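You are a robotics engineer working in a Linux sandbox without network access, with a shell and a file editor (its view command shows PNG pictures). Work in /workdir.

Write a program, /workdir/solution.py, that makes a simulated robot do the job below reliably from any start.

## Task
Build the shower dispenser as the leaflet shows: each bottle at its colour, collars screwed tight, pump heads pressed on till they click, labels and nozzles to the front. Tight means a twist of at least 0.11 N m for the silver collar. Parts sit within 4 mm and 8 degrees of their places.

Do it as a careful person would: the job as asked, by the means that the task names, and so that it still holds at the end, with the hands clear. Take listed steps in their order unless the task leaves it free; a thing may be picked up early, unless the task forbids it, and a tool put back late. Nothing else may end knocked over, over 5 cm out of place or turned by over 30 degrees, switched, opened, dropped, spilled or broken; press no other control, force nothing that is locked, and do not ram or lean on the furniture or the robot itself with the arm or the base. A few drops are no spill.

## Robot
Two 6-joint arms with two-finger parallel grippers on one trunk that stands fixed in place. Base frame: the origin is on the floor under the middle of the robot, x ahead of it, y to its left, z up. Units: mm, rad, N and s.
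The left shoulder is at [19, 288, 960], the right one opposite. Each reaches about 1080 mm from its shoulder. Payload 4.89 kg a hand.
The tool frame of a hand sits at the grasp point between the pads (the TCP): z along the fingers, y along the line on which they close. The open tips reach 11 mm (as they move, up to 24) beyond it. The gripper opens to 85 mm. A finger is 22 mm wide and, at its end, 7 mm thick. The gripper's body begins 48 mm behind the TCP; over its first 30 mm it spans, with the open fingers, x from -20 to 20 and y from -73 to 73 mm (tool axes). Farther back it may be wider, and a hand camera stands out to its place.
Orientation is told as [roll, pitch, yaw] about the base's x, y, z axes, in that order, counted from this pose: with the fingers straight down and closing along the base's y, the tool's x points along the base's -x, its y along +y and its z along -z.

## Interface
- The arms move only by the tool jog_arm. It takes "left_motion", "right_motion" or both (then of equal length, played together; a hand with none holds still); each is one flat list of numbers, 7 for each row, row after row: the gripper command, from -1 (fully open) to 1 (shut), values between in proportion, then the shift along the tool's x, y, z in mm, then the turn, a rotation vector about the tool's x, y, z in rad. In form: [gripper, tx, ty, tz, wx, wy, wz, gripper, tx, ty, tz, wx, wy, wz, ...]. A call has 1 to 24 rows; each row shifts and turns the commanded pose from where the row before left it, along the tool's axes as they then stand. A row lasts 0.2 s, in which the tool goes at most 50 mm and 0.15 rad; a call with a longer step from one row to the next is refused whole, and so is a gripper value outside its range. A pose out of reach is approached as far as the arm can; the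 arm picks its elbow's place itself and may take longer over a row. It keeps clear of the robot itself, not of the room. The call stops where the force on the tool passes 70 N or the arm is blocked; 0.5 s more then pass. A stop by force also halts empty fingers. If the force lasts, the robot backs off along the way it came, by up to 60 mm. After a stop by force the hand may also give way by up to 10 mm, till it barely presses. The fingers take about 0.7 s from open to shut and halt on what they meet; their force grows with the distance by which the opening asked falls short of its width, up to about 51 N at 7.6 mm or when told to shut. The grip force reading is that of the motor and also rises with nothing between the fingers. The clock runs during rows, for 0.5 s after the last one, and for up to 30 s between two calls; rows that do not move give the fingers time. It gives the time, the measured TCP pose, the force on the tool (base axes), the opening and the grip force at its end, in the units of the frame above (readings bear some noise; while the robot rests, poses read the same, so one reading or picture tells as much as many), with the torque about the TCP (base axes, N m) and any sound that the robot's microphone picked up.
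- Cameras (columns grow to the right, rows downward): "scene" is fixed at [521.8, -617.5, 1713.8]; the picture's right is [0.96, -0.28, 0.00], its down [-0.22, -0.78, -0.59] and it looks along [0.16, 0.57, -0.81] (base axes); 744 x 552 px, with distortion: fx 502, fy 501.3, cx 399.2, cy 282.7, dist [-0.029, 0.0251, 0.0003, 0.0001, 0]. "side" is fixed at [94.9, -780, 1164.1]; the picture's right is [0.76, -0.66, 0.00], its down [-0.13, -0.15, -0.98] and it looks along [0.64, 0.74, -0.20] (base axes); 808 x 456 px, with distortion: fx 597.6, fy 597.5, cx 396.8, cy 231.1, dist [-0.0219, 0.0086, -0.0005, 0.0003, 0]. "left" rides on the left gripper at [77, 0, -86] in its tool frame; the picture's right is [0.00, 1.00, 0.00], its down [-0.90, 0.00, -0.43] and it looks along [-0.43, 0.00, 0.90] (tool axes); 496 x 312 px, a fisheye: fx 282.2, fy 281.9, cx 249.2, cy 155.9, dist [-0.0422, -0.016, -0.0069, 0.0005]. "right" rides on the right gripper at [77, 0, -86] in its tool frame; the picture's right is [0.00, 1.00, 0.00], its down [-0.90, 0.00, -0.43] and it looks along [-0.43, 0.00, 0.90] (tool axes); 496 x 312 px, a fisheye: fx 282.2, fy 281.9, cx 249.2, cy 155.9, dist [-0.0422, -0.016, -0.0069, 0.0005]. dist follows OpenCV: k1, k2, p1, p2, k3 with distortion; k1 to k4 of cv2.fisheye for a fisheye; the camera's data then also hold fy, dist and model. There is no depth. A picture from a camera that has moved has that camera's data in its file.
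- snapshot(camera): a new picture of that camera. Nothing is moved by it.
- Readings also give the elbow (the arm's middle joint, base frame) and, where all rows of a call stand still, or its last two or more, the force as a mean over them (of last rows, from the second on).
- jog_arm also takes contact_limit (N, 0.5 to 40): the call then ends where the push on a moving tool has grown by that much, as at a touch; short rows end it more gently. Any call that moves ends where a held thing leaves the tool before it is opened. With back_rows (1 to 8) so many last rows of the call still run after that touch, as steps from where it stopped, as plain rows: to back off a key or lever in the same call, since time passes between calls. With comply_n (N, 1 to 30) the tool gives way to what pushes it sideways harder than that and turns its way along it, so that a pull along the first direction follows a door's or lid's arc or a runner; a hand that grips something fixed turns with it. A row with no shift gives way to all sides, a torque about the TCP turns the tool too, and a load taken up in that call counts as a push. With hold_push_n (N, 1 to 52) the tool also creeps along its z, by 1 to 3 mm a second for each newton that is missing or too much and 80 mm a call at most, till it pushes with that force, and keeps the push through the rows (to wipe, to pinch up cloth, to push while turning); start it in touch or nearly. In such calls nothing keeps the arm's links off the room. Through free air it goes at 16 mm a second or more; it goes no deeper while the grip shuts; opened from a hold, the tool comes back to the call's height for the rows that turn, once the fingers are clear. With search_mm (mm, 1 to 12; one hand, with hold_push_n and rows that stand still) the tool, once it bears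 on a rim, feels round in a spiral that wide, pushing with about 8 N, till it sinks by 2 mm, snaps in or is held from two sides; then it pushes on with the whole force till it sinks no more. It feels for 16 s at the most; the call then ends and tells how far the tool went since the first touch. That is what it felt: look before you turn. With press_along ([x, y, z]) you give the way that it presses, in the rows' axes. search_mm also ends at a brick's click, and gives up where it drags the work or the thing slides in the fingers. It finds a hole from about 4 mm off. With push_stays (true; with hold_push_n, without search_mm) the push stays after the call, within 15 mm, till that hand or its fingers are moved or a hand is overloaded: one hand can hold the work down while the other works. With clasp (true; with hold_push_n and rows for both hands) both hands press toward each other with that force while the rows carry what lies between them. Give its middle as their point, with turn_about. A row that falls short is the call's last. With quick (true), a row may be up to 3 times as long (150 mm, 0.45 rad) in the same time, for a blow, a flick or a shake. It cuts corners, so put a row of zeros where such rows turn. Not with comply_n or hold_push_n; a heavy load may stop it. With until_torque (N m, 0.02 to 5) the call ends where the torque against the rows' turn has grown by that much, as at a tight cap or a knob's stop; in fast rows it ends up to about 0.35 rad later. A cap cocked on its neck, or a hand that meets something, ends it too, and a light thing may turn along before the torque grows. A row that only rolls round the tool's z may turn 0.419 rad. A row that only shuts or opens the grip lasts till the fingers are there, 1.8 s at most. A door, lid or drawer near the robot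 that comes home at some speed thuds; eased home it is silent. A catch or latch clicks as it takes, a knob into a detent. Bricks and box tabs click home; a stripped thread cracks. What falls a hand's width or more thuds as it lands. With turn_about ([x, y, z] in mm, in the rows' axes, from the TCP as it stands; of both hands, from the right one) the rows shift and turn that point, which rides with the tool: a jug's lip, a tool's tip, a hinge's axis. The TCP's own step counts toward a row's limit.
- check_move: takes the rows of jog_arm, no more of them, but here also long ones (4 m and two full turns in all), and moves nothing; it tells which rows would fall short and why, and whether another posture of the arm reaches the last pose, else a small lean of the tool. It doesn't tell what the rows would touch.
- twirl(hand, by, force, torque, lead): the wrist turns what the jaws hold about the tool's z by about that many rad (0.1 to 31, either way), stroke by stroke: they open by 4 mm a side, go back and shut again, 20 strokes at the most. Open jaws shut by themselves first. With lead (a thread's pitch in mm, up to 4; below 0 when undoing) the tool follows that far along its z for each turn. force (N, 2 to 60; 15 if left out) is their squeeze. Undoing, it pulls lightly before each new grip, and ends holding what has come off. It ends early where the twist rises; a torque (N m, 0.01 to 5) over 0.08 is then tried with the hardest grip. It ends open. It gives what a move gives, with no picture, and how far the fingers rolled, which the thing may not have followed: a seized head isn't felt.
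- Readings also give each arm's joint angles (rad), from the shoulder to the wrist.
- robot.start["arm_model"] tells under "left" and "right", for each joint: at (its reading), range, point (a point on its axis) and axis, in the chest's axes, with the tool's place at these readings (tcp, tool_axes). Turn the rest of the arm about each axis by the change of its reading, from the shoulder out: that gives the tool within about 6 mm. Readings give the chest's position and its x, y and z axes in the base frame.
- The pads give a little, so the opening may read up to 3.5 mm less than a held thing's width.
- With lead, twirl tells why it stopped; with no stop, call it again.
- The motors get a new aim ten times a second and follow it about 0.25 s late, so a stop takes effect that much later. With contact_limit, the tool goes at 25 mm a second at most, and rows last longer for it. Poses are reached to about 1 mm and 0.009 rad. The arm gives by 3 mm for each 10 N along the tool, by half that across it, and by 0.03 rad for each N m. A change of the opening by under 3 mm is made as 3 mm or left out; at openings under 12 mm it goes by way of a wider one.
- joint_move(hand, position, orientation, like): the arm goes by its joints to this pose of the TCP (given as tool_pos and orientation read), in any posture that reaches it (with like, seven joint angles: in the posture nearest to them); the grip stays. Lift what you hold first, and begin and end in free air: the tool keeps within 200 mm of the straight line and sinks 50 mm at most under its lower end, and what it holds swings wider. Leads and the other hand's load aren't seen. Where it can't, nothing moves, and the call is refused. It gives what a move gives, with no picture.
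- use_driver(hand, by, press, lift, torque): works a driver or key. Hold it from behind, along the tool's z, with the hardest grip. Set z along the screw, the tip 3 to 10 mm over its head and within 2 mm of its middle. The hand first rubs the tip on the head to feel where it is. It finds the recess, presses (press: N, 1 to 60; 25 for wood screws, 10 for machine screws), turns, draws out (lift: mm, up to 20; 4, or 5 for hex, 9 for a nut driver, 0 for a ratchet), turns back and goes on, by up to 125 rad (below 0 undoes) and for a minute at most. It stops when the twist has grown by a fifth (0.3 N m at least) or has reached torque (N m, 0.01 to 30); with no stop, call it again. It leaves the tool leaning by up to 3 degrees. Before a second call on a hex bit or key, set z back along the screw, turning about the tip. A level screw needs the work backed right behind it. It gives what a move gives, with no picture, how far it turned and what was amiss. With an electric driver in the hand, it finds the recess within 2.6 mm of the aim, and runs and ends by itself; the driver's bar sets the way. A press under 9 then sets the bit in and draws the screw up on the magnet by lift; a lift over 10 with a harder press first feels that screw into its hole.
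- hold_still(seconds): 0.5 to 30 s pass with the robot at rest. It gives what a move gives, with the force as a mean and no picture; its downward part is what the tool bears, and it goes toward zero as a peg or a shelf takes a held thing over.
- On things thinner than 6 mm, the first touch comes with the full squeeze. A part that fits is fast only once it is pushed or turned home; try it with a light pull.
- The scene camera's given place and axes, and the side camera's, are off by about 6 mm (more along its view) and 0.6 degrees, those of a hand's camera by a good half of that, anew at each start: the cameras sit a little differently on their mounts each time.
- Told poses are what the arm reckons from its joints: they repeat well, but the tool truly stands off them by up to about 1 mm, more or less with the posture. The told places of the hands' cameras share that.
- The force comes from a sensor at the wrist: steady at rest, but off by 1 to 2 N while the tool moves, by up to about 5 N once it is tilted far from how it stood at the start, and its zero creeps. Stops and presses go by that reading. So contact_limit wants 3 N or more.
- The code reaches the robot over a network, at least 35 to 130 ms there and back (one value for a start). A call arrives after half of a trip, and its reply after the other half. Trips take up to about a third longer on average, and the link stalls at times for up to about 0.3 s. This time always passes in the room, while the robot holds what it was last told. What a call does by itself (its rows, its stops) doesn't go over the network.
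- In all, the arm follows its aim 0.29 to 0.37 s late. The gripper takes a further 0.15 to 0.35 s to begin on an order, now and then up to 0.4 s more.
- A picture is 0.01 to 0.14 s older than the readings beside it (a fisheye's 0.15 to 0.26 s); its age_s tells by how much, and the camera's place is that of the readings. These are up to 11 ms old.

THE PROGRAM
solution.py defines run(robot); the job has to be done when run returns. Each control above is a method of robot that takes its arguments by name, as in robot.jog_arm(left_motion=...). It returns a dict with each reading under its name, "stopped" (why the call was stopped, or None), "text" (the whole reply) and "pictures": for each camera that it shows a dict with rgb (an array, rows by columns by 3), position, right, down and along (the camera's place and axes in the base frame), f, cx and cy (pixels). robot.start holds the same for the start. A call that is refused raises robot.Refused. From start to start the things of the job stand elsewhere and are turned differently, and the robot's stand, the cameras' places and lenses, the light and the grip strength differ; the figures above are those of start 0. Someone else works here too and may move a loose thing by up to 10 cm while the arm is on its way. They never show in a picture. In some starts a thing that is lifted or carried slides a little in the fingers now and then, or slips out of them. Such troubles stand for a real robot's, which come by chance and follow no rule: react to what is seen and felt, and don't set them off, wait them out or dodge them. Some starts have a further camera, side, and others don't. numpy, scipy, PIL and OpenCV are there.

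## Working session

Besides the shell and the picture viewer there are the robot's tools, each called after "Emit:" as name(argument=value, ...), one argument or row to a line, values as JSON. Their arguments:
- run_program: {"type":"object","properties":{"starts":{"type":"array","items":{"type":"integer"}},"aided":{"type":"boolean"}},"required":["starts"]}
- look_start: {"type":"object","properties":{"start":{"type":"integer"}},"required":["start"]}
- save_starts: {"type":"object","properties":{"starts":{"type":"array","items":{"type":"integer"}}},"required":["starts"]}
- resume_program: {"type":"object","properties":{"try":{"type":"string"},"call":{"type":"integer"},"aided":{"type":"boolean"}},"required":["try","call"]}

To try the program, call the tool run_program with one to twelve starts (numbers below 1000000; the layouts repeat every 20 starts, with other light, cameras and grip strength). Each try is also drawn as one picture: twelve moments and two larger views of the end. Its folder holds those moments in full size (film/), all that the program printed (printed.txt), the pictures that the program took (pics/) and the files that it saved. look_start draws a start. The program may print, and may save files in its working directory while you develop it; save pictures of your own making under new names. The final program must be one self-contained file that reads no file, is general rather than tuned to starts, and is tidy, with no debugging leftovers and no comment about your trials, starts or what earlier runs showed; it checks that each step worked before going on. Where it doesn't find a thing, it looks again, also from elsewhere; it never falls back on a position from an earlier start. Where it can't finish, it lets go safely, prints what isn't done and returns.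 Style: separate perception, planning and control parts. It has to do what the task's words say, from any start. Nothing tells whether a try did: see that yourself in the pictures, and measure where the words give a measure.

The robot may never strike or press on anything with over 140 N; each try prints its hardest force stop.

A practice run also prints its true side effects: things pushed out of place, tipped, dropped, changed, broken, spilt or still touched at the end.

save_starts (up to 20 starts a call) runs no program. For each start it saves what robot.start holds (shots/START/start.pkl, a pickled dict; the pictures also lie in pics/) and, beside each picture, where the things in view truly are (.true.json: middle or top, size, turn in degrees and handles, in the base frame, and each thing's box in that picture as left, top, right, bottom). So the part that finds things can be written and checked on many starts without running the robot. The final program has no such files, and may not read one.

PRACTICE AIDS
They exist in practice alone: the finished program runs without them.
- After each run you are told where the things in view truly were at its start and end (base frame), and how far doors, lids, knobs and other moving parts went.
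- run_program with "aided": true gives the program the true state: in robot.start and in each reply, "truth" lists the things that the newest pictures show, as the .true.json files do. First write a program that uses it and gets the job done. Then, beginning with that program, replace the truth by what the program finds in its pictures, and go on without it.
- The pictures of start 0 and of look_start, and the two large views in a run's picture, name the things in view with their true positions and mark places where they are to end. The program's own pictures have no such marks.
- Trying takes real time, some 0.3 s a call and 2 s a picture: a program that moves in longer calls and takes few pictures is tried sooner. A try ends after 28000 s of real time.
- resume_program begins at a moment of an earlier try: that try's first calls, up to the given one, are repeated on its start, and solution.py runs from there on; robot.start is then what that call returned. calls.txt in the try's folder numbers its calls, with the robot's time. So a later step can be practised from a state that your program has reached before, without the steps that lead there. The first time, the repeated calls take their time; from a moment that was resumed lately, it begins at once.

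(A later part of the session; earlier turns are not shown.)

```bash
cd /workdir && cat src/5_job.py
```

```text
# ======================================================================================
# The job, in the leaflet's order
# ======================================================================================

# How a part goes in. landing: where it first rests, in the caddy's frame. below: the parts at which
# it is aimed. peek: the shift from which those can be seen past it. slack: how much higher it may
# come to rest. finish: what is done with it from there on.
Fitting = namedtuple("Fitting", "kind landing below peek slack finish")


class Job(Handling):
    """Builds the dispenser: one arm sets in the bottles and the plate, the other the rest."""
    ATTEMPTS = 12
    SEATED, TIGHT = 0.11, 0.185  # N m: at which a collar is felt to seat, and to which it is tightened
    GRIP_PRESS, TIP_PRESS = 21.0, 54.0  # N: the most with which a head is pressed in the grip, and by the finger tips
    LEVEL_PRESS = 21.0  # N: with which a head that has clicked is set level

    def __init__(self, robot):
        super().__init__(Scene())
        self.arms = [Arm(robot, side) for side in ("left", "right")]
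        self.bottle_arm = self.pump_arm = self.bottle_board = self.pump_board = None
        self.work_place, self.taken_from, self.room_made = None, None, False
        self.survey_views, self.colours, self.stacks = [], [], {pocket: [] for pocket in range(3)}

    def steps(self):
        return [("surveying the counter", self.survey), ("setting out the caddy", self.set_out_caddy),
                ("the bottles", self.fit_bottles), ("the lock plate", self.fit_plate), ("the pumps", self.fit_pumps),
                ("the collars", self.fit_collars), ("the pump heads", self.fit_heads)]

    def other(self, arm):
        return self.arms[arm is self.arms[0]]

    @staticmethod
    def park(arm):
        arm.travel(tool_pose((480, arm.reach.base[1], 1150)), min(arm.pose[2, 3] + 160, 1060))

    def finish(self):
        """Sets down what is still held and takes both hands away."""
        for arm in self.arms:
            if arm.held:
                self.set_down(arm, self.taken_from)
            self.park(arm)

    # ---- Survey ----

    def survey(self):
        """Finds the boards, calibrates the hand cameras and shares the work out between the arms."""
        scene = self.scene
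        views = {arm: self.survey_side(arm) for arm in self.arms}
        between = np.mean([board.pose[:3, 3] for board in scene.boards], axis=0)
        scene.counter = between[2]
        scene.counter = np.mean([self.calibrate_camera(arm, views[arm], between) for arm in self.arms])
        for arm, board in zip(self.arms, scene.boards):
            board.put(at_height(board.pose, scene.counter))
            board.put(scene.refit(views[arm], board, reach=9.0).pose)
        bottles = [sum(len(scene.sight_upright(views[arm], kind, board.pose[:3, 3], 1)) for kind in BOTTLES.values())
                   for arm, board in zip(self.arms, scene.boards)]
        order = 1 if bottles[0] >= bottles[1] else -1
        (self.bottle_arm, self.pump_arm), (self.bottle_board, self.pump_board) = self.arms[::order], scene.boards[::order]
        self.bottle_board.kind, self.pump_board.kind = BOTTLE_BOARD, PUMP_BOARD
        scene.parts += [Part(PUMP, upright(x, HOLDER_ROW, PUMP_IN_HOLDER), self.pump_board) for x in BOARD_COLUMNS]
        scene.caddy = Part(CADDY, upright(*between[:2], scene.counter))
        self.survey_views = sum(views.values(), [])

    def survey_side(self, arm):
        views, side = [], arm.reach.outward
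        for x, y in ((560, 330), (560, 170), (680, 300), (440, 300), (560, 520)):
            arm.travel(arm.reach.pulled_in(tool_pose((x, side * y, 1130))), 1100)
            views.append(arm.look())
            board = None if len(views) < 2 else find_board(views, (650, side * 330), (220, 260), range(760, 940, 25))
            if board is not None:
                self.scene.boards.append(Part(BOARD, board))
                self.park(arm)
                return views
        raise Trouble(f"no board was found on the {arm.side}")

    def calibrate_camera(self, arm, views, between):
        """Adds pictures of the bare counter from several sides to views; gives the counter's height."""
        for offset in ((-20, 0, 0), (-60, 0, 0)):
            spot = arm.reach.pulled_in(tool_pose(between + offset + 215 * EZ))[:3, 3]
            views += self.look_from(arm, [viewpoint(spot, between[2] + height, yaw, back, pitch) for height, yaw, back, pitch
                                          in ((212, 0, 0, 0), (190, 1.5, 0, 0), (190, 0, 90, 0.6), (190, -1.5, 0, 0))])
            counter = calibrate(views, spot, between[2])
            if counter is not None:
                self.park(arm)
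                return counter
        raise Trouble(f"the {arm.side} camera could not be calibrated")

    # ---- The caddy ----

    def set_out_caddy(self):
        """Stands the caddy between the boards with its tags toward the robot, and reads them."""
        scene, caddy, views = self.scene, self.scene.caddy, self.survey_views
        work_place = self.work_place = plan_work_place(scene, self.bottle_arm.reach, self.pump_arm.reach)
        guesses = rough_places(views, CADDY.marks, upright(0, 0, scene.counter), np.pi, caddy.pose[:3, 3], (160, 200), 3)
        fit = max((fit_marks(views, CADDY.marks, guess, reach=6.0) for guess in guesses), key=lambda fit: fit.support)
        arm = max(self.arms, key=lambda arm: arm.reach.spare(tool_pose(fit.pose[:3, 3])))
        scene.parts.append(caddy)
        if fit.support > CADDY.proof.anywhere:
            caddy.put(fit.pose)
        else:
            views = self.find_again(arm, caddy)
        for _ in range(self.ATTEMPTS):
            self.colours = self.face_tags(views)
            handy = apart(caddy.pose, work_place) < 15 and abs(wrap(heading(caddy.pose) - heading(work_place))) < 0.12
            if handy and self.colours:
                self.park(arm)
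                return
            try:
                arm = self.move_caddy(arm, work_place)
                views = self.look_from(arm, [viewpoint(work_place[:3, 3], scene.counter + 170, 0, 60, 0.3)])
                if not self.confirm(views[0], caddy):
                    raise Lost("the caddy is not where it was put")
            except Upset as upset:
                print(f"Looking again: {upset}.")
                views = self.find_again(arm, caddy)
        raise Trouble("the caddy could not be set out with its tags in view")

    def face_tags(self, views):
        """Makes the caddy's front the side with the tags, or else the side that is turned away."""
        caddy = self.scene.caddy
        for side in sorted((caddy.pose @ upright(0, 0, 0, turn) for turn in (0, np.pi)), key=lambda pose: -pose[0, 1]):
            caddy.put(side)
            colours = read_tags(views, side)
            if colours:
                return colours
        return None

    def move_caddy(self, arm, goal):
        """Carries the caddy low to the goal, where there is room to turn it; gives the arm that did."""
        caddy = self.scene.caddy
        grasp = GraspPlanner(self.scene, arm.reach, caddy, goal).plan()
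        if grasp is None:
            self.park(arm)
            arm = self.other(arm)
            grasp = self.plan_grasp(arm, caddy, goal)
        self.taken_from = caddy.pose
        self.take(arm, caddy, grasp)
        tool = self.holding_at(arm, goal)
        height = tool[2, 3] + 35
        arm.travel(at_height(shifted(arm.pose, (tool - arm.pose)[:3, 3]), height), height, step=25.0)
        arm.move(at_height(tool, height))
        arm.approach(tool, beyond=8.0)
        self.let_go(arm)
        caddy.put(at_height(levelled(caddy.pose), self.scene.counter))
        return arm

    def slide_caddy(self, goal):
        """Slides the caddy to a goal with all that is in it; a bottle in it serves as the handle."""
        caddy = self.scene.caddy
        bottles = [stack[0] for stack in self.stacks.values() if stack and stack[-1].kind is not HEAD]
        handle = min(bottles, key=lambda bottle: apart(bottle.pose, caddy.pose), default=caddy)
        width, height = handle.kind.width, POCKET_FLOOR + SHOULDER - 11 if bottles else CADDY.hold
        along = place(inverse(caddy.pose), handle.pose[:3, 3])[0]
        arm, grip = max(product(self.arms, [tool_pose((along, 0, height + tip_reach(width)), turn) for turn in (0, np.pi)]),
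                        key=lambda option: min(option[0].reach.ease(pose @ option[1]) for pose in (caddy.pose, goal)))
        self.park(self.other(arm))
        arm.set_opening(width + 18)
        self.go(arm, backed(caddy.pose @ grip, 80))
        if self.confirm(arm.look(), caddy) and not arm.approach(caddy.pose @ grip):
            arm.set_opening(0)
            arm.drag(goal @ grip)
            caddy.put(at_height(levelled(arm.pose @ inverse(grip)), self.scene.counter))
            arm.set_opening(width + 18)
        arm.back_off(80)
        self.find_again(arm, caddy)
        self.park(arm)

    def make_room(self, points):
        """Slides the caddy away from a part that has fallen beside it; False if that would gain nothing."""
        goal = plan_room(self.scene, points)
        if goal is not None:
            print("Sliding the caddy aside to make room.")
            self.slide_caddy(goal)
            self.room_made = True
        return goal is not None

    def out_of_reach(self, arm, fitting):
        """Tells whether the caddy has strayed so far that the arm can't bring a part in over its landing."""
        caddy = self.scene.caddy.pose
        over = caddy @ tool_pose((fitting.landing[0, 3], 0, 150 + max(fitting.kind.hold, 35)))
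        return apart(caddy, self.work_place) > 15 and arm.reach.spare(over) < 4

    # ---- Building a part in ----

    @staticmethod
    def seat(pocket, height):
        """A pose in the caddy's frame."""
        return upright((pocket - 1) * PITCH, 0, POCKET_FLOOR + height)

    def plan_grasp(self, arm, part, goal):
        grasp = GraspPlanner(self.scene, arm.reach, part, goal).plan()
        if grasp is None:
            raise Trouble(f"the {part.kind.name} or its place can't be got at")
        return grasp

    def effort(self, arm, part, landing):
        caddy = self.scene.caddy.pose
        grasp = GraspPlanner(self.scene, arm.reach, part, caddy @ landing).direct()
        return (100 if grasp is None else grasp.cost) + 0.05 * apart(part.pose, caddy)

    def choose(self, arm, fitting):
        """The loose part of the kind that is the handiest; it is looked for if none is known."""
        board = self.bottle_board if arm is self.bottle_arm else self.pump_board
        front = place(self.work_place, [(x, -45, 20) for x in (-PITCH, PITCH)])  # where it may lean on the caddy
        if not (self.scene.loose(fitting.kind) or self.find(arm, fitting.kind, board.pose[:3, 3])
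                or self.make_room(front) and self.find(arm, fitting.kind, self.work_place[:3, 3])):
            raise Trouble(f"no {fitting.kind.name} was found")
        return min(self.scene.loose(fitting.kind), key=lambda part: self.effort(arm, part, fitting.landing))

    def build_in(self, arm, fitting):
        """Brings a loose part to its landing and finishes it there; starts anew after an upset."""
        part = None
        for _ in range(self.ATTEMPTS):
            part = part or self.choose(arm, fitting)
            try:
                if part.carrier is self.scene.caddy or self.bring(arm, part, fitting):
                    fitting.finish(arm, part, fitting)
                    return part
                part = self.look_afresh(arm, part)
            except Upset as upset:
                print(f"Starting anew: {upset}.")
                part = self.recover(arm, part, fitting, isinstance(upset, Lost))
        raise Trouble(f"a {fitting.kind.name} could not be built in")

    def prepare(self, arm, part, fitting):
        """Plans a part's grasp, with the caddy slid into reach; None if the caddy had to be slid away from the part."""
        caddy, points = self.scene.caddy, skin(part.kind, part.pose)
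        far = self.out_of_reach(arm, fitting)
        in_the_way = far and (self.room_made or gap_to(CADDY.solids, self.work_place, points).min() < 10)
        if far and not in_the_way:
            print("Sliding the caddy into reach.")
            self.slide_caddy(self.work_place)
        planner = GraspPlanner(self.scene, arm.reach, part, None if in_the_way else caddy.pose @ fitting.landing)
        grasp = planner.plan()
        cramped = grasp is None or planner.clearance(grasp.pose @ grasp.grip, grasp.opening) < 0
        if (cramped or self.scene.missed(part) > 1) and self.make_room(points):
            return None
        if grasp is None:
            raise Trouble(f"the {part.kind.name} or its place can't be got at")
        return grasp

    def bring(self, arm, part, fitting):
        """Takes a part to its landing and keeps hold of it; False if it has only been moved or freed for that."""
        caddy, grasp, self.taken_from = self.scene.caddy, self.prepare(arm, part, fitting), part.pose
        if grasp is None:
            return False
        self.take(arm, part, grasp)
        self.room_made = False
        if grasp.stopover is not None:
            print(f"Setting the {part.kind.name} down to take it anew.")
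            self.set_down(arm, grasp.stopover)
            return False
        for attempt in range(3):
            if self.lower_into(arm, self.aim(arm, fitting, attempt > 0), fitting.slack):
                return True
            print(f"The {part.kind.name} did not go home.")
            arm.move(at_height(arm.pose, self.carrying_height(arm, arm.pose)), step=20.0)
            self.find_again(arm, caddy)
        raise Upset(f"the {part.kind.name} would not go home")

    def aim(self, arm, fitting, doubted):
        """Brings the held part near its landing and looks; gives where the landing lies on the parts below."""
        caddy, landing = self.scene.caddy, fitting.landing
        for looks_left in (2, 1, 0):
            over = self.holding_at(arm, caddy.pose @ landing)
            over = at_height(over, self.carrying_height(arm, over))
            self.go(arm, shifted(over, caddy.pose[:3, :3] @ fitting.peek))
            view = arm.look()
            if self.confirm(view, caddy) and self.refine(view, fitting.below) or not looks_left:
                break
            self.find_again(arm, caddy)
        if self.out_of_reach(arm, fitting):
            raise Upset("the caddy has been moved out of reach")
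        self.check_grip(arm, view, doubted)
        centre = np.mean([part.local[:3, 3] for part in fitting.below] or [landing[:3, 3]], axis=0)
        return caddy.pose @ shifted(landing, (centre - landing[:3, 3]) * (1, 1, 0))

    def refine(self, view, parts):
        """Corrects the places of built-in parts by their tops; tells whether those in view were there."""
        fits = [self.scene.refit([view], part, part.kind.top, freedoms([1.5 * EX, 1.5 * EY]), reach=2.5) for part in parts]
        for part, fit in zip(parts, fits):
            if fit.support > 0.5:
                part.put(fit.pose, self.scene.caddy)
        return max((fit.support for fit in fits if fit.edges), default=1) > 0.5

    def leave(self, arm, part, seat):
        """Lets go of a part that is now one with the caddy."""
        if arm.held:
            self.let_go(arm)
        part.local, part.carrier, part.marks = seat, self.scene.caddy, part.kind.marks

    def inspect(self, arm, part):
        """Looks, from more sides if need be, whether a part is at its place in the caddy; gives the views if so."""
        scene, views = self.scene, []
        side = heading(scene.caddy.pose) if part.kind is HEAD else 0.0
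        for turn in (0.0, 0.8, -0.8):
            views += self.look_from(arm, [viewpoint(part.pose[:3, 3], scene.counter + 200, side + turn, 0)])
            if not self.confirm(views[-1], scene.caddy) or turn < 0:
                views = self.find_again(arm, scene.caddy) + views[-1:]
            pose = scene.sight_seated(views, part)
            if pose is not None:
                part.put(pose, scene.caddy)
                return views
        return None

    def verify(self, arm, part):
        """Makes sure that a part has stayed at its place in the caddy; gives the views that show it."""
        views = self.inspect(arm, part)
        if not views:
            part.put(part.pose)
            raise Lost(f"the {part.kind.name} is not at its seat")
        return views

    # ---- Recovering ----

    def recover(self, arm, part, fitting, lost):
        """Frees the hand and gives the part as it now lies; None if it is not to be found."""
        scene = self.scene
        if arm.held:
            self.set_down(arm, self.taken_from)
            if part.kind is not PUMP or tilt(self.taken_from) > 0.02:
                return self.look_afresh(arm, part)
            part.put(self.taken_from, self.pump_board)
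        elif lost and not (self.on_board(arm, part) if part.carrier else self.has_landed(arm, part, fitting.landing)):
            scene.parts.remove(part)
            return self.find(arm, part.kind, part.middle)
        return part

    def look_afresh(self, arm, part):
        self.scene.parts.remove(part)
        return self.examine(arm, part.kind, part.middle) or self.find(arm, part.kind, part.middle)

    def on_board(self, arm, part):
        """Finds a part's board again; tells whether the part is worth another try at its place there."""
        before = part.pose
        self.find_again(arm, part.carrier)
        return apart(before, part.pose) > 5 or not part.marks and self.scene.missed(part) < 2

    def has_landed(self, arm, part, landing):
        """Tells whether a part that was lost near its landing has dropped on to it."""
        lost_at = part.pose
        if apart(lost_at, self.scene.caddy.pose @ landing) < 45:
            self.leave(arm, part, landing)
            if self.inspect(arm, part):
                if part.kind is COLLAR:
                    part.put(part.pose)
                    part.marks = COLLAR.top
                return True
        part.put(lost_at)
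        return False

    # ---- Bottles and plate ----

    def fit_bottles(self):
        arm, scene, centre = self.bottle_arm, self.scene, self.bottle_board.pose[:3, 3]
        views = self.look_round(arm, place(self.bottle_board.pose, 20 * EY))
        scene.parts = [part for part in scene.parts if part.kind not in BOTTLES.values()]
        bottles = [part for kind in BOTTLES.values() for part in scene.sight_upright(views, kind, centre, 1)]
        scene.sight_upright(views, PLATE, centre, 1)
        for bottle in bottles:
            self.find_label(arm, bottle, views)
        waiting = {pocket: Fitting(BOTTLES[colour], self.seat(pocket, 0), [], (0, 0, 0), 24, self.finish_bottle)
                   for pocket, colour in enumerate(self.colours)}
        while waiting:
            pocket = min(waiting, key=lambda pocket: min(
                [self.effort(arm, part, self.seat(pocket, 0)) for part in scene.loose(waiting[pocket].kind)], default=0))
            self.stacks[pocket].append(self.build_in(arm, waiting.pop(pocket)))

    def finish_bottle(self, arm, bottle, fitting):
        self.leave(arm, bottle, fitting.landing)
        views, front = self.verify(arm, bottle), bottle.pose
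        self.find_label(arm, bottle, views)
        if abs(wrap(heading(bottle.pose) - heading(front))) > 0.1:
            bottle.put(bottle.pose)
            raise Upset(f"the label of the {bottle.kind.name} is not at the front")
        bottle.put(front, self.scene.caddy)

    def fit_plate(self):
        bottles = [stack[0] for stack in self.stacks.values()]
        self.build_in(self.bottle_arm, Fitting(PLATE, self.seat(1, SHOULDER), bottles, (0, 70, 10), 6, self.finish_plate))
        self.park(self.bottle_arm)

    def finish_plate(self, arm, plate, fitting):
        self.leave(arm, plate, fitting.landing)
        self.verify(arm, plate)
        plate.local = fitting.landing

    # ---- Pumps, collars and heads ----

    def top_each_bottle(self, kind, height, peek, slack, finish):
        """Builds a part in on each bottle, the farthest first, which leaves the hand most room."""
        for pocket in sorted(self.stacks, key=lambda pocket: -apart(self.stacks[pocket][0].pose, self.pump_board.pose)):
            stack = self.stacks[pocket]
            stack.append(self.build_in(self.pump_arm, Fitting(kind, self.seat(pocket, height), stack[-1:], peek, slack, finish)))

    def fit_pumps(self):
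        centre = self.pump_board.pose[:3, 3]
        views = self.look_round(self.pump_arm, centre)
        self.confirm(views[0], self.pump_board)
        for kind in (COLLAR, HEAD):
            self.scene.sight_upright(views, kind, centre, 3)
        self.top_each_bottle(PUMP, NECK_TOP - PUMP_FLANGE, (0, 0, 0), 10, self.finish_pump)

    def finish_pump(self, arm, pump, fitting):
        self.leave(arm, pump, centred_on(fitting.landing, fitting.below[0].local))
        self.verify(arm, pump)

    def fit_collars(self):
        self.top_each_bottle(COLLAR, COLLAR_SEAT + COLLAR_TRAVEL, (0, 15, 18), 5, self.finish_collar)

    def finish_collar(self, arm, collar, fitting):
        pump = fitting.below[0]
        self.screw_tight(arm, pump.pose)
        self.leave(arm, collar, centred_on(shifted(fitting.landing, -COLLAR_TRAVEL * EZ), pump.local))

    def screw_tight(self, arm, axis):
        """Screws the held collar down stroke by stroke, slowly near its seat, and tightens it."""
        turned, unloaded = 0.0, arm.moment[2]
        while turned < THREAD_ANGLE + 9:
            free_run = THREAD_ANGLE - 0.6 - turned
            fast = free_run > 0.1
            if arm.roll_left < (0.5 if fast else 1.7) or apart(arm.pose, axis) > 2.2:
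                unloaded = self.regrip(arm, axis)
            before = arm.roll_left
            seated = arm.roll(min(before, free_run if fast else 1.2), 0.3 if fast else 0.06, THREAD_LEAD,
                              until_torque=self.SEATED)
            tight = seated and self.tighten(arm, unloaded)
            turned += before - arm.roll_left
            if tight and turned < THREAD_ANGLE - 4:
                raise Trouble("a collar jammed before it was down")
            if tight:
                return
        raise Trouble("a collar did not get tight")

    def tighten(self, arm, unloaded):
        """Turns on in small steps; tells whether the twist then grew to tight."""
        twists = [0.0]
        while arm.roll_left > 0 and len(twists) < 24:
            arm.roll(0.025)
            twists.append(arm.moment[2] - unloaded)
            if np.mean(twists[-2:]) > self.TIGHT or twists[-1] > 1.3 * self.TIGHT:
                return True
        return False

    @staticmethod
    def regrip(arm, axis):
        """Opens the fingers a little, winds the wrist back over the axis and takes hold again; gives the unloaded twist."""
        part, arm.held = arm.held, None
        arm.set_opening(part.kind.width + 10)
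        unloaded = arm.moment[2]
        arm.roll(arm.roll_left - 2 * arm.ROLL_RANGE)
        if apart(arm.pose, axis) > 1.2:
            arm.move(centred_on(arm.pose, axis))
        unloaded = (unloaded + arm.moment[2]) / 2
        arm.set_opening(0)
        arm.held = part
        return unloaded

    def fit_heads(self):
        self.top_each_bottle(HEAD, HEAD_SEAT + HEAD_TRAVEL, (0, 15, 18), 1.6, self.finish_head)

    def finish_head(self, arm, head, fitting):
        """Presses a head on: in the grip as far as that holds, then with the finger tips, which also sets it level."""
        arm.clicked = False
        if arm.held:
            arm.press(HEAD_TRAVEL + 2, self.GRIP_PRESS)
        self.leave(arm, head, centred_on(shifted(fitting.landing, -HEAD_TRAVEL * EZ), fitting.below[0].local))
        if not (self.press_from_above(arm, head) or self.verify(arm, head) and self.press_from_above(arm, head)):
            raise Trouble("a pump head did not click home")
        self.true_up(arm, head)

    def press_from_above(self, arm, head):
        """Presses on a head's top with the shut fingers; tells whether it clicked or is right down."""
        home = head.pose @ tool_pose((0, 0, HEAD_HEIGHT + tip_reach(0)), np.pi / 2)
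        self.go(arm, backed(home, HEAD_TRAVEL + 14))
        arm.set_opening(0)
        touched = arm.approach(home, beyond=3.0)
        if touched and arm.pose[2, 3] < home[2, 3] + HEAD_TRAVEL + 2:
            arm.press(HEAD_TRAVEL + 2, self.TIP_PRESS, self.LEVEL_PRESS)
        above = arm.pose[2, 3] - home[2, 3]
        arm.move(backed(home, HEAD_TRAVEL + 14), step=20.0)
        if above > HEAD_TRAVEL + 2 and not arm.clicked:
            head.put(shifted(head.pose, above * EZ))
            raise Upset("the pump head sits on the edge of the stem")
        return arm.clicked or touched and abs(above) < 1.8

    def true_up(self, arm, head):
        """Looks where a seated head's nozzle points, and turns it to the front if it is off."""
        for _ in range(4):
            if not self.inspect(arm, head):
                raise Trouble("a pump head can't be made out on its pump")
            if abs(heading(head.local)) < 0.07:
                return
            print("Turning a nozzle to the front.")
            grips = [head.pose @ tool_pose((0, 0, HEAD.hold + tip_reach(HEAD.width)), side * np.pi / 2) for side in (1, -1)]
            tool = min(grips, key=lambda tool: abs(arm.reach.roll(tool) - heading(head.local) / 2))
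            arm.set_opening(HEAD.width + 14)
            self.go(arm, backed(tool, 35))
            arm.approach(tool)
            arm.set_opening(0)
            arm.roll(heading(head.local), 0.1, until_torque=0.25)
            arm.set_opening(HEAD.width + 14)
            arm.back_off(45)
            head.local = upright(*head.local[:3, 3])
            self.press_from_above(arm, head)
        raise Trouble("a nozzle could not be turned to the front")


def run(robot):
    job = Job(robot)
    steps = job.steps()
    try:
        while steps:
            steps[0][1]()
            steps.pop(0)
        print("The dispenser is built.")
    except (Trouble, robot.Refused) as trouble:
        print(f"Stopped: {trouble}. Not done: {', '.join(name for name, _ in steps)}.")
    try:
        job.finish()
    except (Trouble, robot.Refused) as trouble:
        print(f"The hands could not be taken clear: {trouble}.")
```

```bash
cd /workdir && cat src/2_perception.py
```

```text
# ======================================================================================
# Perception: cameras
# ======================================================================================

class Camera:
    """A fisheye hand camera: its lens, its mount on the tool and its colour cast."""

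    def __init__(self, picture, tool):
        self.focal = np.array([picture["f"], picture["fy"]])
        self.centre = np.array([picture["cx"], picture["cy"]])
        self.bend = np.r_[np.asarray(picture["dist"])[3::-1], 1.0]
        told = frame(picture["position"])
        axes = np.array([picture["right"], picture["down"], picture["along"]]).T
        told[:3, :3] = Rotation.from_matrix(axes).as_matrix()
        self.told_mount = self.mount = inverse(tool) @ told
        self.gains = np.ones(3, np.float32)

    def correct_mount(self, error):
        self.mount = self.told_mount @ frame(error[:3], error[3:6])

    def pixels(self, points):
        off_axis = np.hypot(points[..., 0], points[..., 1]) + 1e-9
        angle = np.minimum(np.arctan2(off_axis, points[..., 2]), 1.35)
        radius = angle * np.polyval(self.bend, angle ** 2)
        return points[..., :2] * (radius / off_axis)[..., None] * self.focal + self.centre

    def rays(self, pixels):
        flat = (pixels - self.centre) / self.focal
        radius = angle = np.linalg.norm(flat, axis=-1) + 1e-9
        for _ in range(8):
            angle = radius / np.polyval(self.bend, angle ** 2)
        return np.concatenate([flat * (np.sin(angle) / radius)[..., None], np.cos(angle)[..., None]], -1)


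def sample(image, pixels):
    """The image's values at an array of pixel positions."""
    at = np.asarray(pixels, np.float32).reshape(len(pixels), -1, 2)
    values = cv2.remap(image, at[..., 0], at[..., 1], cv2.INTER_LINEAR, borderMode=cv2.BORDER_REPLICATE)
    return values.reshape(np.shape(pixels)[:-1] + image.shape[2:])


def blur(image, sigma):
    return cv2.GaussianBlur(image, (0, 0), sigma).reshape(image.shape)


def softness(rgb):
    """The width, in pixels, of the blur on a picture's strongest edges."""
    fine, coarse = (cv2.dilate(np.hypot(*np.gradient(blur(rgb.mean(-1), sigma))), np.ones((3, 3))) for sigma in (0.8, 2.0))
    strongest = coarse > np.percentile(coarse, 96)
    ratio = np.median(fine[strongest] / coarse[strongest])
    return np.sqrt(np.clip((2.0 ** 2 - (0.8 * ratio) ** 2) / max(ratio ** 2 - 1, 0.1), 0, 2.5))


def sharpened(rgb, target=0.65):
    """A picture whose blur is taken back to about target (Richardson-Lucy, in linear light)."""
    excess = np.sqrt(max(softness(rgb) ** 2 - target ** 2, 0.01))
    seen = sharp = (rgb.astype(np.float32) / 255 + 0.01) ** 2.2
    for _ in range(8):
        sharp = sharp * blur(seen / blur(sharp, excess), excess)
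    return 255 * np.clip(sharp ** (1 / 2.2) - 0.01, 0, 1)


class View:
    """One picture of a hand camera, with the tool pose and finger opening that go with it."""

    def __init__(self, camera, rgb, tool, opening, held=None):
        self.camera, self.raw, self.tool, self.opening = camera, rgb, tool, opening
        self.blockers = [(finger_solids(int(round(max(opening, 0)))), tool)] + ([held] if held else [])
        self._sharp, self._clear, self._slopes = None, None, {}

    def unladen(self):
        """The same view, with the held part not counted as being in the way."""
        return View(self.camera, self.raw, self.tool, self.opening)

    @property
    def pose(self):
        return self.tool @ self.camera.mount

    @property
    def eye(self):
        return self.pose[:3, 3]

    @property
    def rgb(self):
        if self._sharp is None:
            self._sharp = sharpened(self.raw)
        return self._sharp * self.camera.gains

    def project(self, points):
        return self.camera.pixels(place(inverse(self.pose), points))

    def rays(self, pixels):
        return self.camera.rays(pixels) @ self.pose[:3, :3].T

    def on_level(self, pixels, z):
        rays = self.rays(pixels)
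        return self.eye + rays * ((z - self.eye[2]) / rays[..., 2])[..., None]

    def in_picture(self, pixels, margin=5):
        height, width = self.raw.shape[:2]
        inside = np.all((pixels > margin) & (pixels < (width - 1 - margin, height - 1 - margin)), axis=-1)
        return inside & (np.linalg.norm(pixels - self.camera.centre, axis=-1) < 0.94 * self.camera.focal[0])

    def free_run(self, rays, blockers=()):
        """How far each ray runs before it meets the hand or one of the blockers."""
        return np.min([hit_distance(*blocker, self.eye, rays) for blocker in self.blockers + list(blockers)], axis=0)

    def clear(self, points):
        """Which points of the room are in the picture and not behind the hand."""
        if self._clear is None:
            height, width = self.raw.shape[:2]
            coarse = np.stack(np.meshgrid(np.arange(0, width, 4.0), np.arange(0, height, 4.0)), -1)
            free = np.isinf(self.free_run(self.rays(coarse.reshape(-1, 2))))
            self._clear = cv2.erode(free.reshape(coarse.shape[:2]).astype(np.float32), np.ones((3, 3)))
        pixels = self.project(points)
        return self.in_picture(pixels) & (sample(self._clear, pixels / 4) > 0.9)

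    def slopes(self, cue):
        """The cue's slopes along the columns and rows, as a share of the brightness there."""
        if cue not in self._slopes:
            self._slopes[cue] = contrast_slopes(self.rgb, cue, 0.8)
        return self._slopes[cue]


def level_grid(centre, half, step, z):
    """Points on a level; x grows with the rows and y with the columns."""
    x, y = np.meshgrid(centre[0] + np.arange(-half[0], half[0] + step / 2, step),
                       centre[1] + np.arange(-half[1], half[1] + step / 2, step), indexing="ij")
    return np.stack([x, y, np.full_like(x, z)], -1)


def top_view(view, grid):
    """The picture laid out on a grid, and where that holds anything."""
    return sample(view.rgb, view.project(grid)), view.clear(grid)


# ======================================================================================
# Perception: the counter's height and the cameras' mounts, from the grain of the stone
# ======================================================================================

def grain(view, grid):
    rgb, seen = top_view(view, grid)
    light = np.log(rgb.mean(-1) + 20)
    return np.clip(blur(light, 1.0) - blur(light, 4.0), -0.12, 0.12) * seen, seen


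def match_grain(views, grid, slack, half=14):
    """Patches that two views share, as rows of (view, view, pixel in the first, pixel in the second)."""
    def peak(before, top, after):
        return (before - after) / (2 * (before - 2 * top + after) - 1e-9)

    maps, matches, wide = [grain(view, grid) for view in views], [], half + slack
    for i, (first, seen_first) in enumerate(maps):
        for j, (second, seen_second) in enumerate(maps[:i]):
            shared = cv2.erode((seen_first & seen_second).astype(np.uint8), np.ones((2 * wide + 1,) * 2), borderValue=0)
            for row, col in 2 * half * np.argwhere(shared[::2 * half, ::2 * half]):
                patch = first[row - half:row + half + 1, col - half:col + half + 1]
                if np.median(np.abs(patch)) < 0.01:
                    continue
                score = cv2.matchTemplate(second[row - wide:row + wide + 1, col - wide:col + wide + 1], patch,
                                          cv2.TM_CCOEFF_NORMED)
                r, c = np.unravel_index(score.argmax(), score.shape)
                if score[r, c] > 0.6 and 0 < min(r, c) and max(r, c) < 2 * slack:
                    shift = (r - slack + peak(*score[r - 1:r + 2, c]), c - slack + peak(*score[r, c - 1:c + 2]), 0)
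                    matches.append([i, j, *views[i].project(grid[row, col]), *views[j].project(grid[row, col] + shift)])
    return np.array(matches).reshape(-1, 6)


def calibrate(views, centre, counter):
    """Sets the mount and colour gains of the views' camera; gives the counter's height, or None."""
    camera, state = views[0].camera, np.r_[np.zeros(6), counter]

    def misfit(guess):
        camera.correct_mount(guess)
        gaps = np.zeros((len(matches), 3))
        for index, view in enumerate(views):
            first, second = matches[:, 0] == index, matches[:, 1] == index
            gaps[first] += view.on_level(matches[first, 2:4], guess[6])
            gaps[second] -= view.on_level(matches[second, 4:6], guess[6])
        return np.r_[gaps[:, :2].ravel(), guess[:3] / 30, guess[3:6] * 10]

    camera.correct_mount(state)
    for slack, scales in ((18, (4, 1.5, 0.4)), (5, (1, 0.4)), (3, (0.3,))):
        matches = match_grain(views, level_grid(centre, (200, 220), 1.0, state[6]), slack)
        if len(matches) < 40:
            return None
        for scale in scales:
            state = least_squares(misfit, state, loss="cauchy", f_scale=scale, x_scale=[1, 1, 1] + [0.005] * 3 + [1]).x
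        spread = np.median(np.abs(misfit(state)))
    stone = np.vstack([sample(blur(view.raw.astype(np.float32), 3), matches[matches[:, 0] == index, 2:4])
                       for index, view in enumerate(views) if np.any(matches[:, 0] == index)])
    camera.gains = np.median(stone.mean(1, keepdims=True) / stone, axis=0).astype(np.float32)
    return state[6] if spread < 0.6 else None


# ======================================================================================
# Perception: fitting a shape to the edges in pictures
# ======================================================================================

Fit = namedtuple("Fit", "pose support edges")


def cue_values(rgb, cue):
    values = rgb @ np.array(cue.mix, np.float32).T
    return values if cue.floor is None else np.maximum(values - cue.floor * rgb.mean(-1, keepdims=True), 0)


def contrast_slopes(rgb, cue, sigma):
    values, light = blur(cue_values(rgb, cue), sigma), blur(rgb.mean(-1, keepdims=True), 3.0) + 15
    return np.gradient(values, axis=1) / light, np.gradient(values, axis=0) / light


def visible_edges(view, edges, pose, blockers=()):
    """The edge points that the view can show, and their outward directions in the picture."""
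    eye = place(inverse(pose), view.eye)
    points, along, outward = edges.edges(eye)
    pixels = view.project(place(pose, points))
    normals = unit(view.project(place(pose, points + 0.1 * along)) - pixels)[:, ::-1] * (1, -1)
    normals *= np.sign(np.sum(normals * (view.project(place(pose, points + 0.1 * outward)) - pixels), axis=1))[:, None]
    rays = view.rays(np.vstack([pixels - 3 * normals, pixels + 3 * normals]))
    free = view.free_run(rays, blockers).reshape(2, -1).min(0) > np.linalg.norm(points - eye, axis=1) - 4
    keep = view.in_picture(pixels) & free
    return points[keep], normals[keep]


def edge_profiles(view, cue, pixels, normals, offsets):
    """How strong an edge lies at each offset along each normal, in units of a clear edge."""
    across = normals[:, ::-1] * (1, -1)
    at = (pixels[:, None, None] + offsets[None, :, None, None] * normals[:, None, None]
          + np.array([-1.5, 0, 1.5])[None, None, :, None] * across[:, None, None])
    by_column, by_row = (sample(slope, at).mean(2) for slope in view.slopes(cue))
    fall = -(by_column * normals[:, :1, None] + by_row * normals[:, 1:, None])
    return np.linalg.norm(np.maximum(fall, 0) if cue.signed else fall, axis=-1) / cue.strong


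def freedoms(shifts=(), turns=(), about=(0, 0, 0)):
    """Ways in which a pose may be off, each as long as its likely size, and the point it turns about."""
    ways = [np.r_[shift, 0, 0, 0] for shift in shifts] + [np.r_[0, 0, 0, turn] for turn in turns]
    return np.array(ways).T, np.asarray(about, float)


SLIDES = freedoms([10 * EX, 10 * EY])
SLIDES_AND_TURNS = freedoms([10 * EX, 10 * EY], [0.3 * EZ])


def fit_marks(views, marks, pose, free=SLIDES_AND_TURNS, reach=4.0, blockers=()):
    """Moves a pose, by up to about reach, till the marks lie on the edges in the pictures.

    The fit's support is the share of the marks' visible points that found their edge.
    """
    ways, about = free
    pivot = place(pose, about)

    def moved(amounts):
        twist = ways @ amounts[:-1]
        return frame(pivot + twist[:3], twist[3:]) @ frame(-pivot) @ pose

    state = np.zeros(ways.shape[1] + 1)  # the last entry is how much wider blur makes the thing look
    steps = 0.01 * np.eye(len(state))
    scale = max(view.camera.focal[0] / np.linalg.norm(view.eye - pivot) for view in views)
    for radius in (max(reach * scale, 3), max(reach * scale / 2, 3), 3):
        offsets = np.arange(-np.ceil(radius) - 1, np.ceil(radius) + 1.1, 0.5)
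        profiles, effects = [], []
        for view, (edges, cue) in product(views, marks):
            points, normals = visible_edges(view, edges, moved(state), blockers)
            if len(points):
                pixels = view.project(place(moved(state), points))
                profiles.append(edge_profiles(view, cue, pixels, normals, offsets))
                effects.append(np.c_[np.transpose([
                    np.sum((view.project(place(moved(state + step), points)) - pixels) * normals, axis=1) / 0.01
                    for step in steps[:-1]]), np.full(len(points), 0.15)])
        if sum(map(len, profiles)) < 12:
            return Fit(pose, 0.0, 0)
        state, agree = settle_on_edges(np.vstack(profiles), offsets, np.vstack(effects), state, radius)
    return Fit(moved(state), agree.mean(), len(agree))


def settle_on_edges(profiles, offsets, effects, state, radius):
    """Lets every edge point pull toward a peak of its profile, ever more narrowly."""
    before, middle, after = profiles[:, :-2], profiles[:, 1:-1], profiles[:, 2:]
    strength = np.where((middle >= before) & (middle > after), middle / (middle + 0.7), 0)
    peaks = offsets[1:-1] + 0.25 * (before - after) / np.minimum(before - 2 * middle + after, -1e-6)
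    rows, start = np.arange(len(profiles)), state * np.r_[np.ones(len(state) - 1), 0]
    for sigma in np.geomspace(radius / 1.5, 0.7, 7):
        expected = effects @ (state - start)
        pull = strength * np.exp(-0.5 * ((peaks - expected[:, None]) / sigma) ** 2)
        best = pull.argmax(1)
        weight = pull[rows, best]
        state = np.linalg.solve((effects.T * weight) @ effects + np.eye(len(state)),
                                (effects.T * weight) @ (peaks[rows, best] + effects @ start))
    return state, np.minimum(weight / 0.5, 1)


# ======================================================================================
# Perception: searching for things, and reading tags and labels
# ======================================================================================

def edge_map(views, cue, grid):
    """The edges on a level as complex numbers, at twice their angle if the cue has no sign."""
    total, sightings = 0, 0
    for view in views:
        rgb, seen = top_view(view, grid)
        by_column, by_row = contrast_slopes(rgb, cue, 1.0)
        slope = np.sum((by_row + 1j * by_column) ** (1 if cue.signed else 2), axis=-1)
        size = np.abs(slope) ** (1 if cue.signed else 0.5)
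        total = total + seen * slope / (np.abs(slope) + 1e-9) * size / (size + cue.strong)
        sightings = sightings + seen
    total = total / np.maximum(sightings, 1)
    return blur(np.stack([total.real, total.imag], -1).astype(np.float32), 0.8)


def plan_layers(marks, rest):
    """The marks as seen from straight above, in layers of (cue, height, points, inward directions)."""
    eye, layers = place(inverse(rest), 1e4 * EZ), []
    for edges, cue in marks:
        points, _, outward = edges.edges(eye)
        points, inward = place(rest, points), -outward @ rest[:3, :3].T
        bands = np.round((points[:, 2] - points[:, 2].min(initial=1e4)) / 25)
        for band in np.unique(bands):
            inside = bands == band
            layers.append((cue, points[inside, 2].mean(), points[inside] @ (1, 1j, 0), inward[inside] @ (1, 1j, 0)))
    return layers


def bare_stone(views, grid):
    """From 0 to 1, how well two views agree on the grain at each point: there nothing stands."""
    maps, agreement = [grain(view, grid) for view in views], np.zeros(grid.shape[:2], np.float32)
    for (first, _), (second, _) in combinations(maps, 2):
        shared = blur(first * second, 4.0) / np.sqrt((blur(first ** 2, 4.0) + 2e-5) * (blur(second ** 2, 4.0) + 2e-5))
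        agreement = np.maximum(agreement, shared)
    unseen = sum(seen.astype(int) for _, seen in maps) < 2
    return np.maximum(np.clip((agreement - 0.3) / 0.4, 0, 1), unseen).astype(np.float32)


def rough_places(views, marks, rest, period, centre, half, count, ground=None):
    """The poses near centre, turned from rest about the vertical, where the marks best match the pictures.

    If the height of the ground is given, places where the bare stone shows are left out.
    """
    layers = plan_layers(marks, rest)
    radius = max(np.abs(points).max() for _, _, points, _ in layers)
    step = np.clip(radius / 40, 1.5, 4)
    size, yaws = int(radius / step) + 2, np.arange(0, period or 1e-6, 2.5 * step / radius)
    scores, maps = 0, {}
    for cue, z, points, inward in layers:
        grid = level_grid(centre, np.add(half, radius), step, round(z))
        if (cue, round(z)) not in maps:
            maps[cue, round(z)] = edge_map(views, cue, grid)
        layer_scores = []
        for turn in np.exp(1j * yaws):
            stencil, cells = np.zeros((2 * size + 1,) * 2, complex), np.round(points * turn / step) + size * (1 + 1j)
            np.add.at(stencil, (cells.real.astype(int), cells.imag.astype(int)), (inward * turn) ** (1 if cue.signed else 2))
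            layer_scores.append(sum(cv2.filter2D(maps[cue, round(z)][..., i], -1, part, borderType=cv2.BORDER_CONSTANT)
                                    for i, part in enumerate((stencil.real, stencil.imag))))
        scores = scores + np.array(layer_scores)
    score, best_yaw, poses = scores.max(0), scores.argmax(0), []
    if ground is not None:
        bare = blur(bare_stone(views, level_grid(centre, np.add(half, radius), 1.0, ground)), 3.0)
        score *= 1 - cv2.resize(bare, score.shape[::-1])
    for _ in range(count):
        row, col = np.unravel_index(score.argmax(), score.shape)
        poses.append(upright(*grid[row, col, :2], 0, yaws[best_yaw[row, col]]) @ rest)
        cv2.circle(score, (int(col), int(row)), max(size // 2, 3), -1e9, -1)
    return poses


def find_board(views, centre, half, heights):
    """The wooden board near centre; its known size tells on which of the heights it lies."""
    free = freedoms([10 * EX, 10 * EY, 20 * EZ], [0.3 * EZ])
    fits = [fit_marks(views, BOARD.marks, pose, free, reach=14)
            for z in heights for pose in rough_places(views, BOARD.marks, upright(0, 0, z), np.pi, centre, half, 1)]
    best = fit_marks(views, BOARD.marks, max(fits, key=lambda fit: fit.support * np.sqrt(fit.edges)).pose, free)
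    facing_robot = best.pose @ upright(0, 0, 0, np.pi * (best.pose[0, 1] < 0))
    return facing_robot if best.support > 0.55 else None


def colouring(view, cue, points):
    """From 0 to 1, how clearly each point shows the cue's colour."""
    rgb = sample(view.rgb, view.project(points))
    return np.clip(cue_values(rgb, cue)[..., 0] / (rgb.mean(-1) + 15) / (2 * cue.strong), 0, 1)


def neck_shows(view, pump):
    """Tells whether a bottle's bare neck shows where a pump's flange is to cover it."""
    ring = place(pump, Rim(circle(9), PUMP_FLANGE).points)
    return max(colouring(view, cue, ring).mean() for cue in COLOURS.values()) > 0.7


def darkness(views, silhouette, pose, blockers):
    """The share of a silhouette that is clearly darker inside than outside, all over the thing alike."""
    darker = [np.zeros(0)]
    for view in views:
        points, normals = visible_edges(view, silhouette, pose, blockers)
        if len(points):
            pixels, light = view.project(place(pose, points)), blur(view.rgb.mean(-1), 1.2) + 15
            inside, outside = (sample(light, pixels + offset * normals)[:] for offset in (-3, 4))
            darker.append(outside > 1.25 * np.maximum(inside, np.median(inside)))
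    return np.mean(np.concatenate(darker + [[0]]))


def face_nozzle(views, head):
    """The head's pose turned to where its nozzle shows as a dark bar; None if none does.

    Beside and behind the head, the gaps between the collars may look like one too, so a bar counts less there.
    """
    strips = np.array([[(x + spread, y, NOZZLE_HEIGHT) for spread in (-1.5, 0, 1.5) for y in range(-33, -22, 2)]
                       for x in (-8.5, 0, 8.5)])
    turns = np.radians(np.arange(-180, 180, 2))
    points, contrast = np.array([place(head @ upright(0, 0, 0, turn), strips) for turn in turns]), 0
    for view in views:
        left, bar, right = sample(view.rgb.mean(-1), view.project(points)).mean(-1).T + 15
        contrast = np.maximum(contrast, view.clear(points).all((1, 2)) * (1 - bar / np.minimum(left, right)))
    contrast *= np.where(np.abs(turns) < 0.9, 1, 0.4)
    return head @ upright(0, 0, 0, turns[contrast.argmax()]) if contrast.max() > 0.17 else None


def front_patch(view, pose, xs, y, zs, blockers=()):
    """Points on a part's front that the view shows, and how many pixels they stand for."""
    points = place(pose, [(x, y, z) for x in np.linspace(*xs, 7) for z in np.linspace(*zs, 7)])
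    distance, rays = np.linalg.norm(points - view.eye, axis=1), unit(points - view.eye)
    facing = rays @ pose[:3, 1]
    seen = (facing > 0.12) & view.clear(points) & (view.free_run(rays, blockers) > distance)
    pixels = np.ptp(xs) * np.ptp(zs) * np.mean(seen * facing * (view.camera.focal[0] / distance) ** 2)
    return points[seen], pixels


def read_tags(views, caddy):
    """The colours of the tags on the caddy's front, from its -x end on; None if it shows none."""
    shown, weight = np.zeros((3, len(COLOURS))), np.full((3, 1), 1e-6)
    for view, pocket in product(views, range(3)):
        middle = (pocket - 1) * PITCH
        points, pixels = front_patch(view, caddy, (middle - 20, middle + 20), -36, (12, 28))
        if pixels > 0:
            shown[pocket] += [pixels * colouring(view, cue, points).mean() for cue in COLOURS.values()]
            weight[pocket] += pixels
    shown /= weight
    order = max(permutations(range(len(COLOURS))), key=lambda colours: shown[range(3), colours].sum())
    return [list(COLOURS)[i] for i in order] if np.sort(shown[range(3), order])[1] > 0.3 else None


def face_label(views, kind, pose, blockers):
    """The bottle's pose turned so that its label is its front; None if the views don't tell."""
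    cue, faces, paleness = kind.marks[0][1], [pose @ upright(0, 0, 0, k * np.pi / 2) for k in range(4)], {}
    for index, face in enumerate(faces):
        label, weight = 0.0, 0.0
        for view in views:
            points, pixels = front_patch(view, face, (-11, 11), -22.5, (45, 70), blockers)
            if pixels > 0:
                label, weight = label + pixels * (1 - colouring(view, cue, points).mean()), weight + pixels
        if weight > 90:
            paleness[index] = label / weight
    palest = max(paleness, key=paleness.get, default=None)
    if palest is not None and paleness[palest] > 0.6:
        return faces[palest]
    if len(paleness) == 3 and paleness[palest] < 0.35:
        return faces[6 - sum(paleness)]
    return None
```

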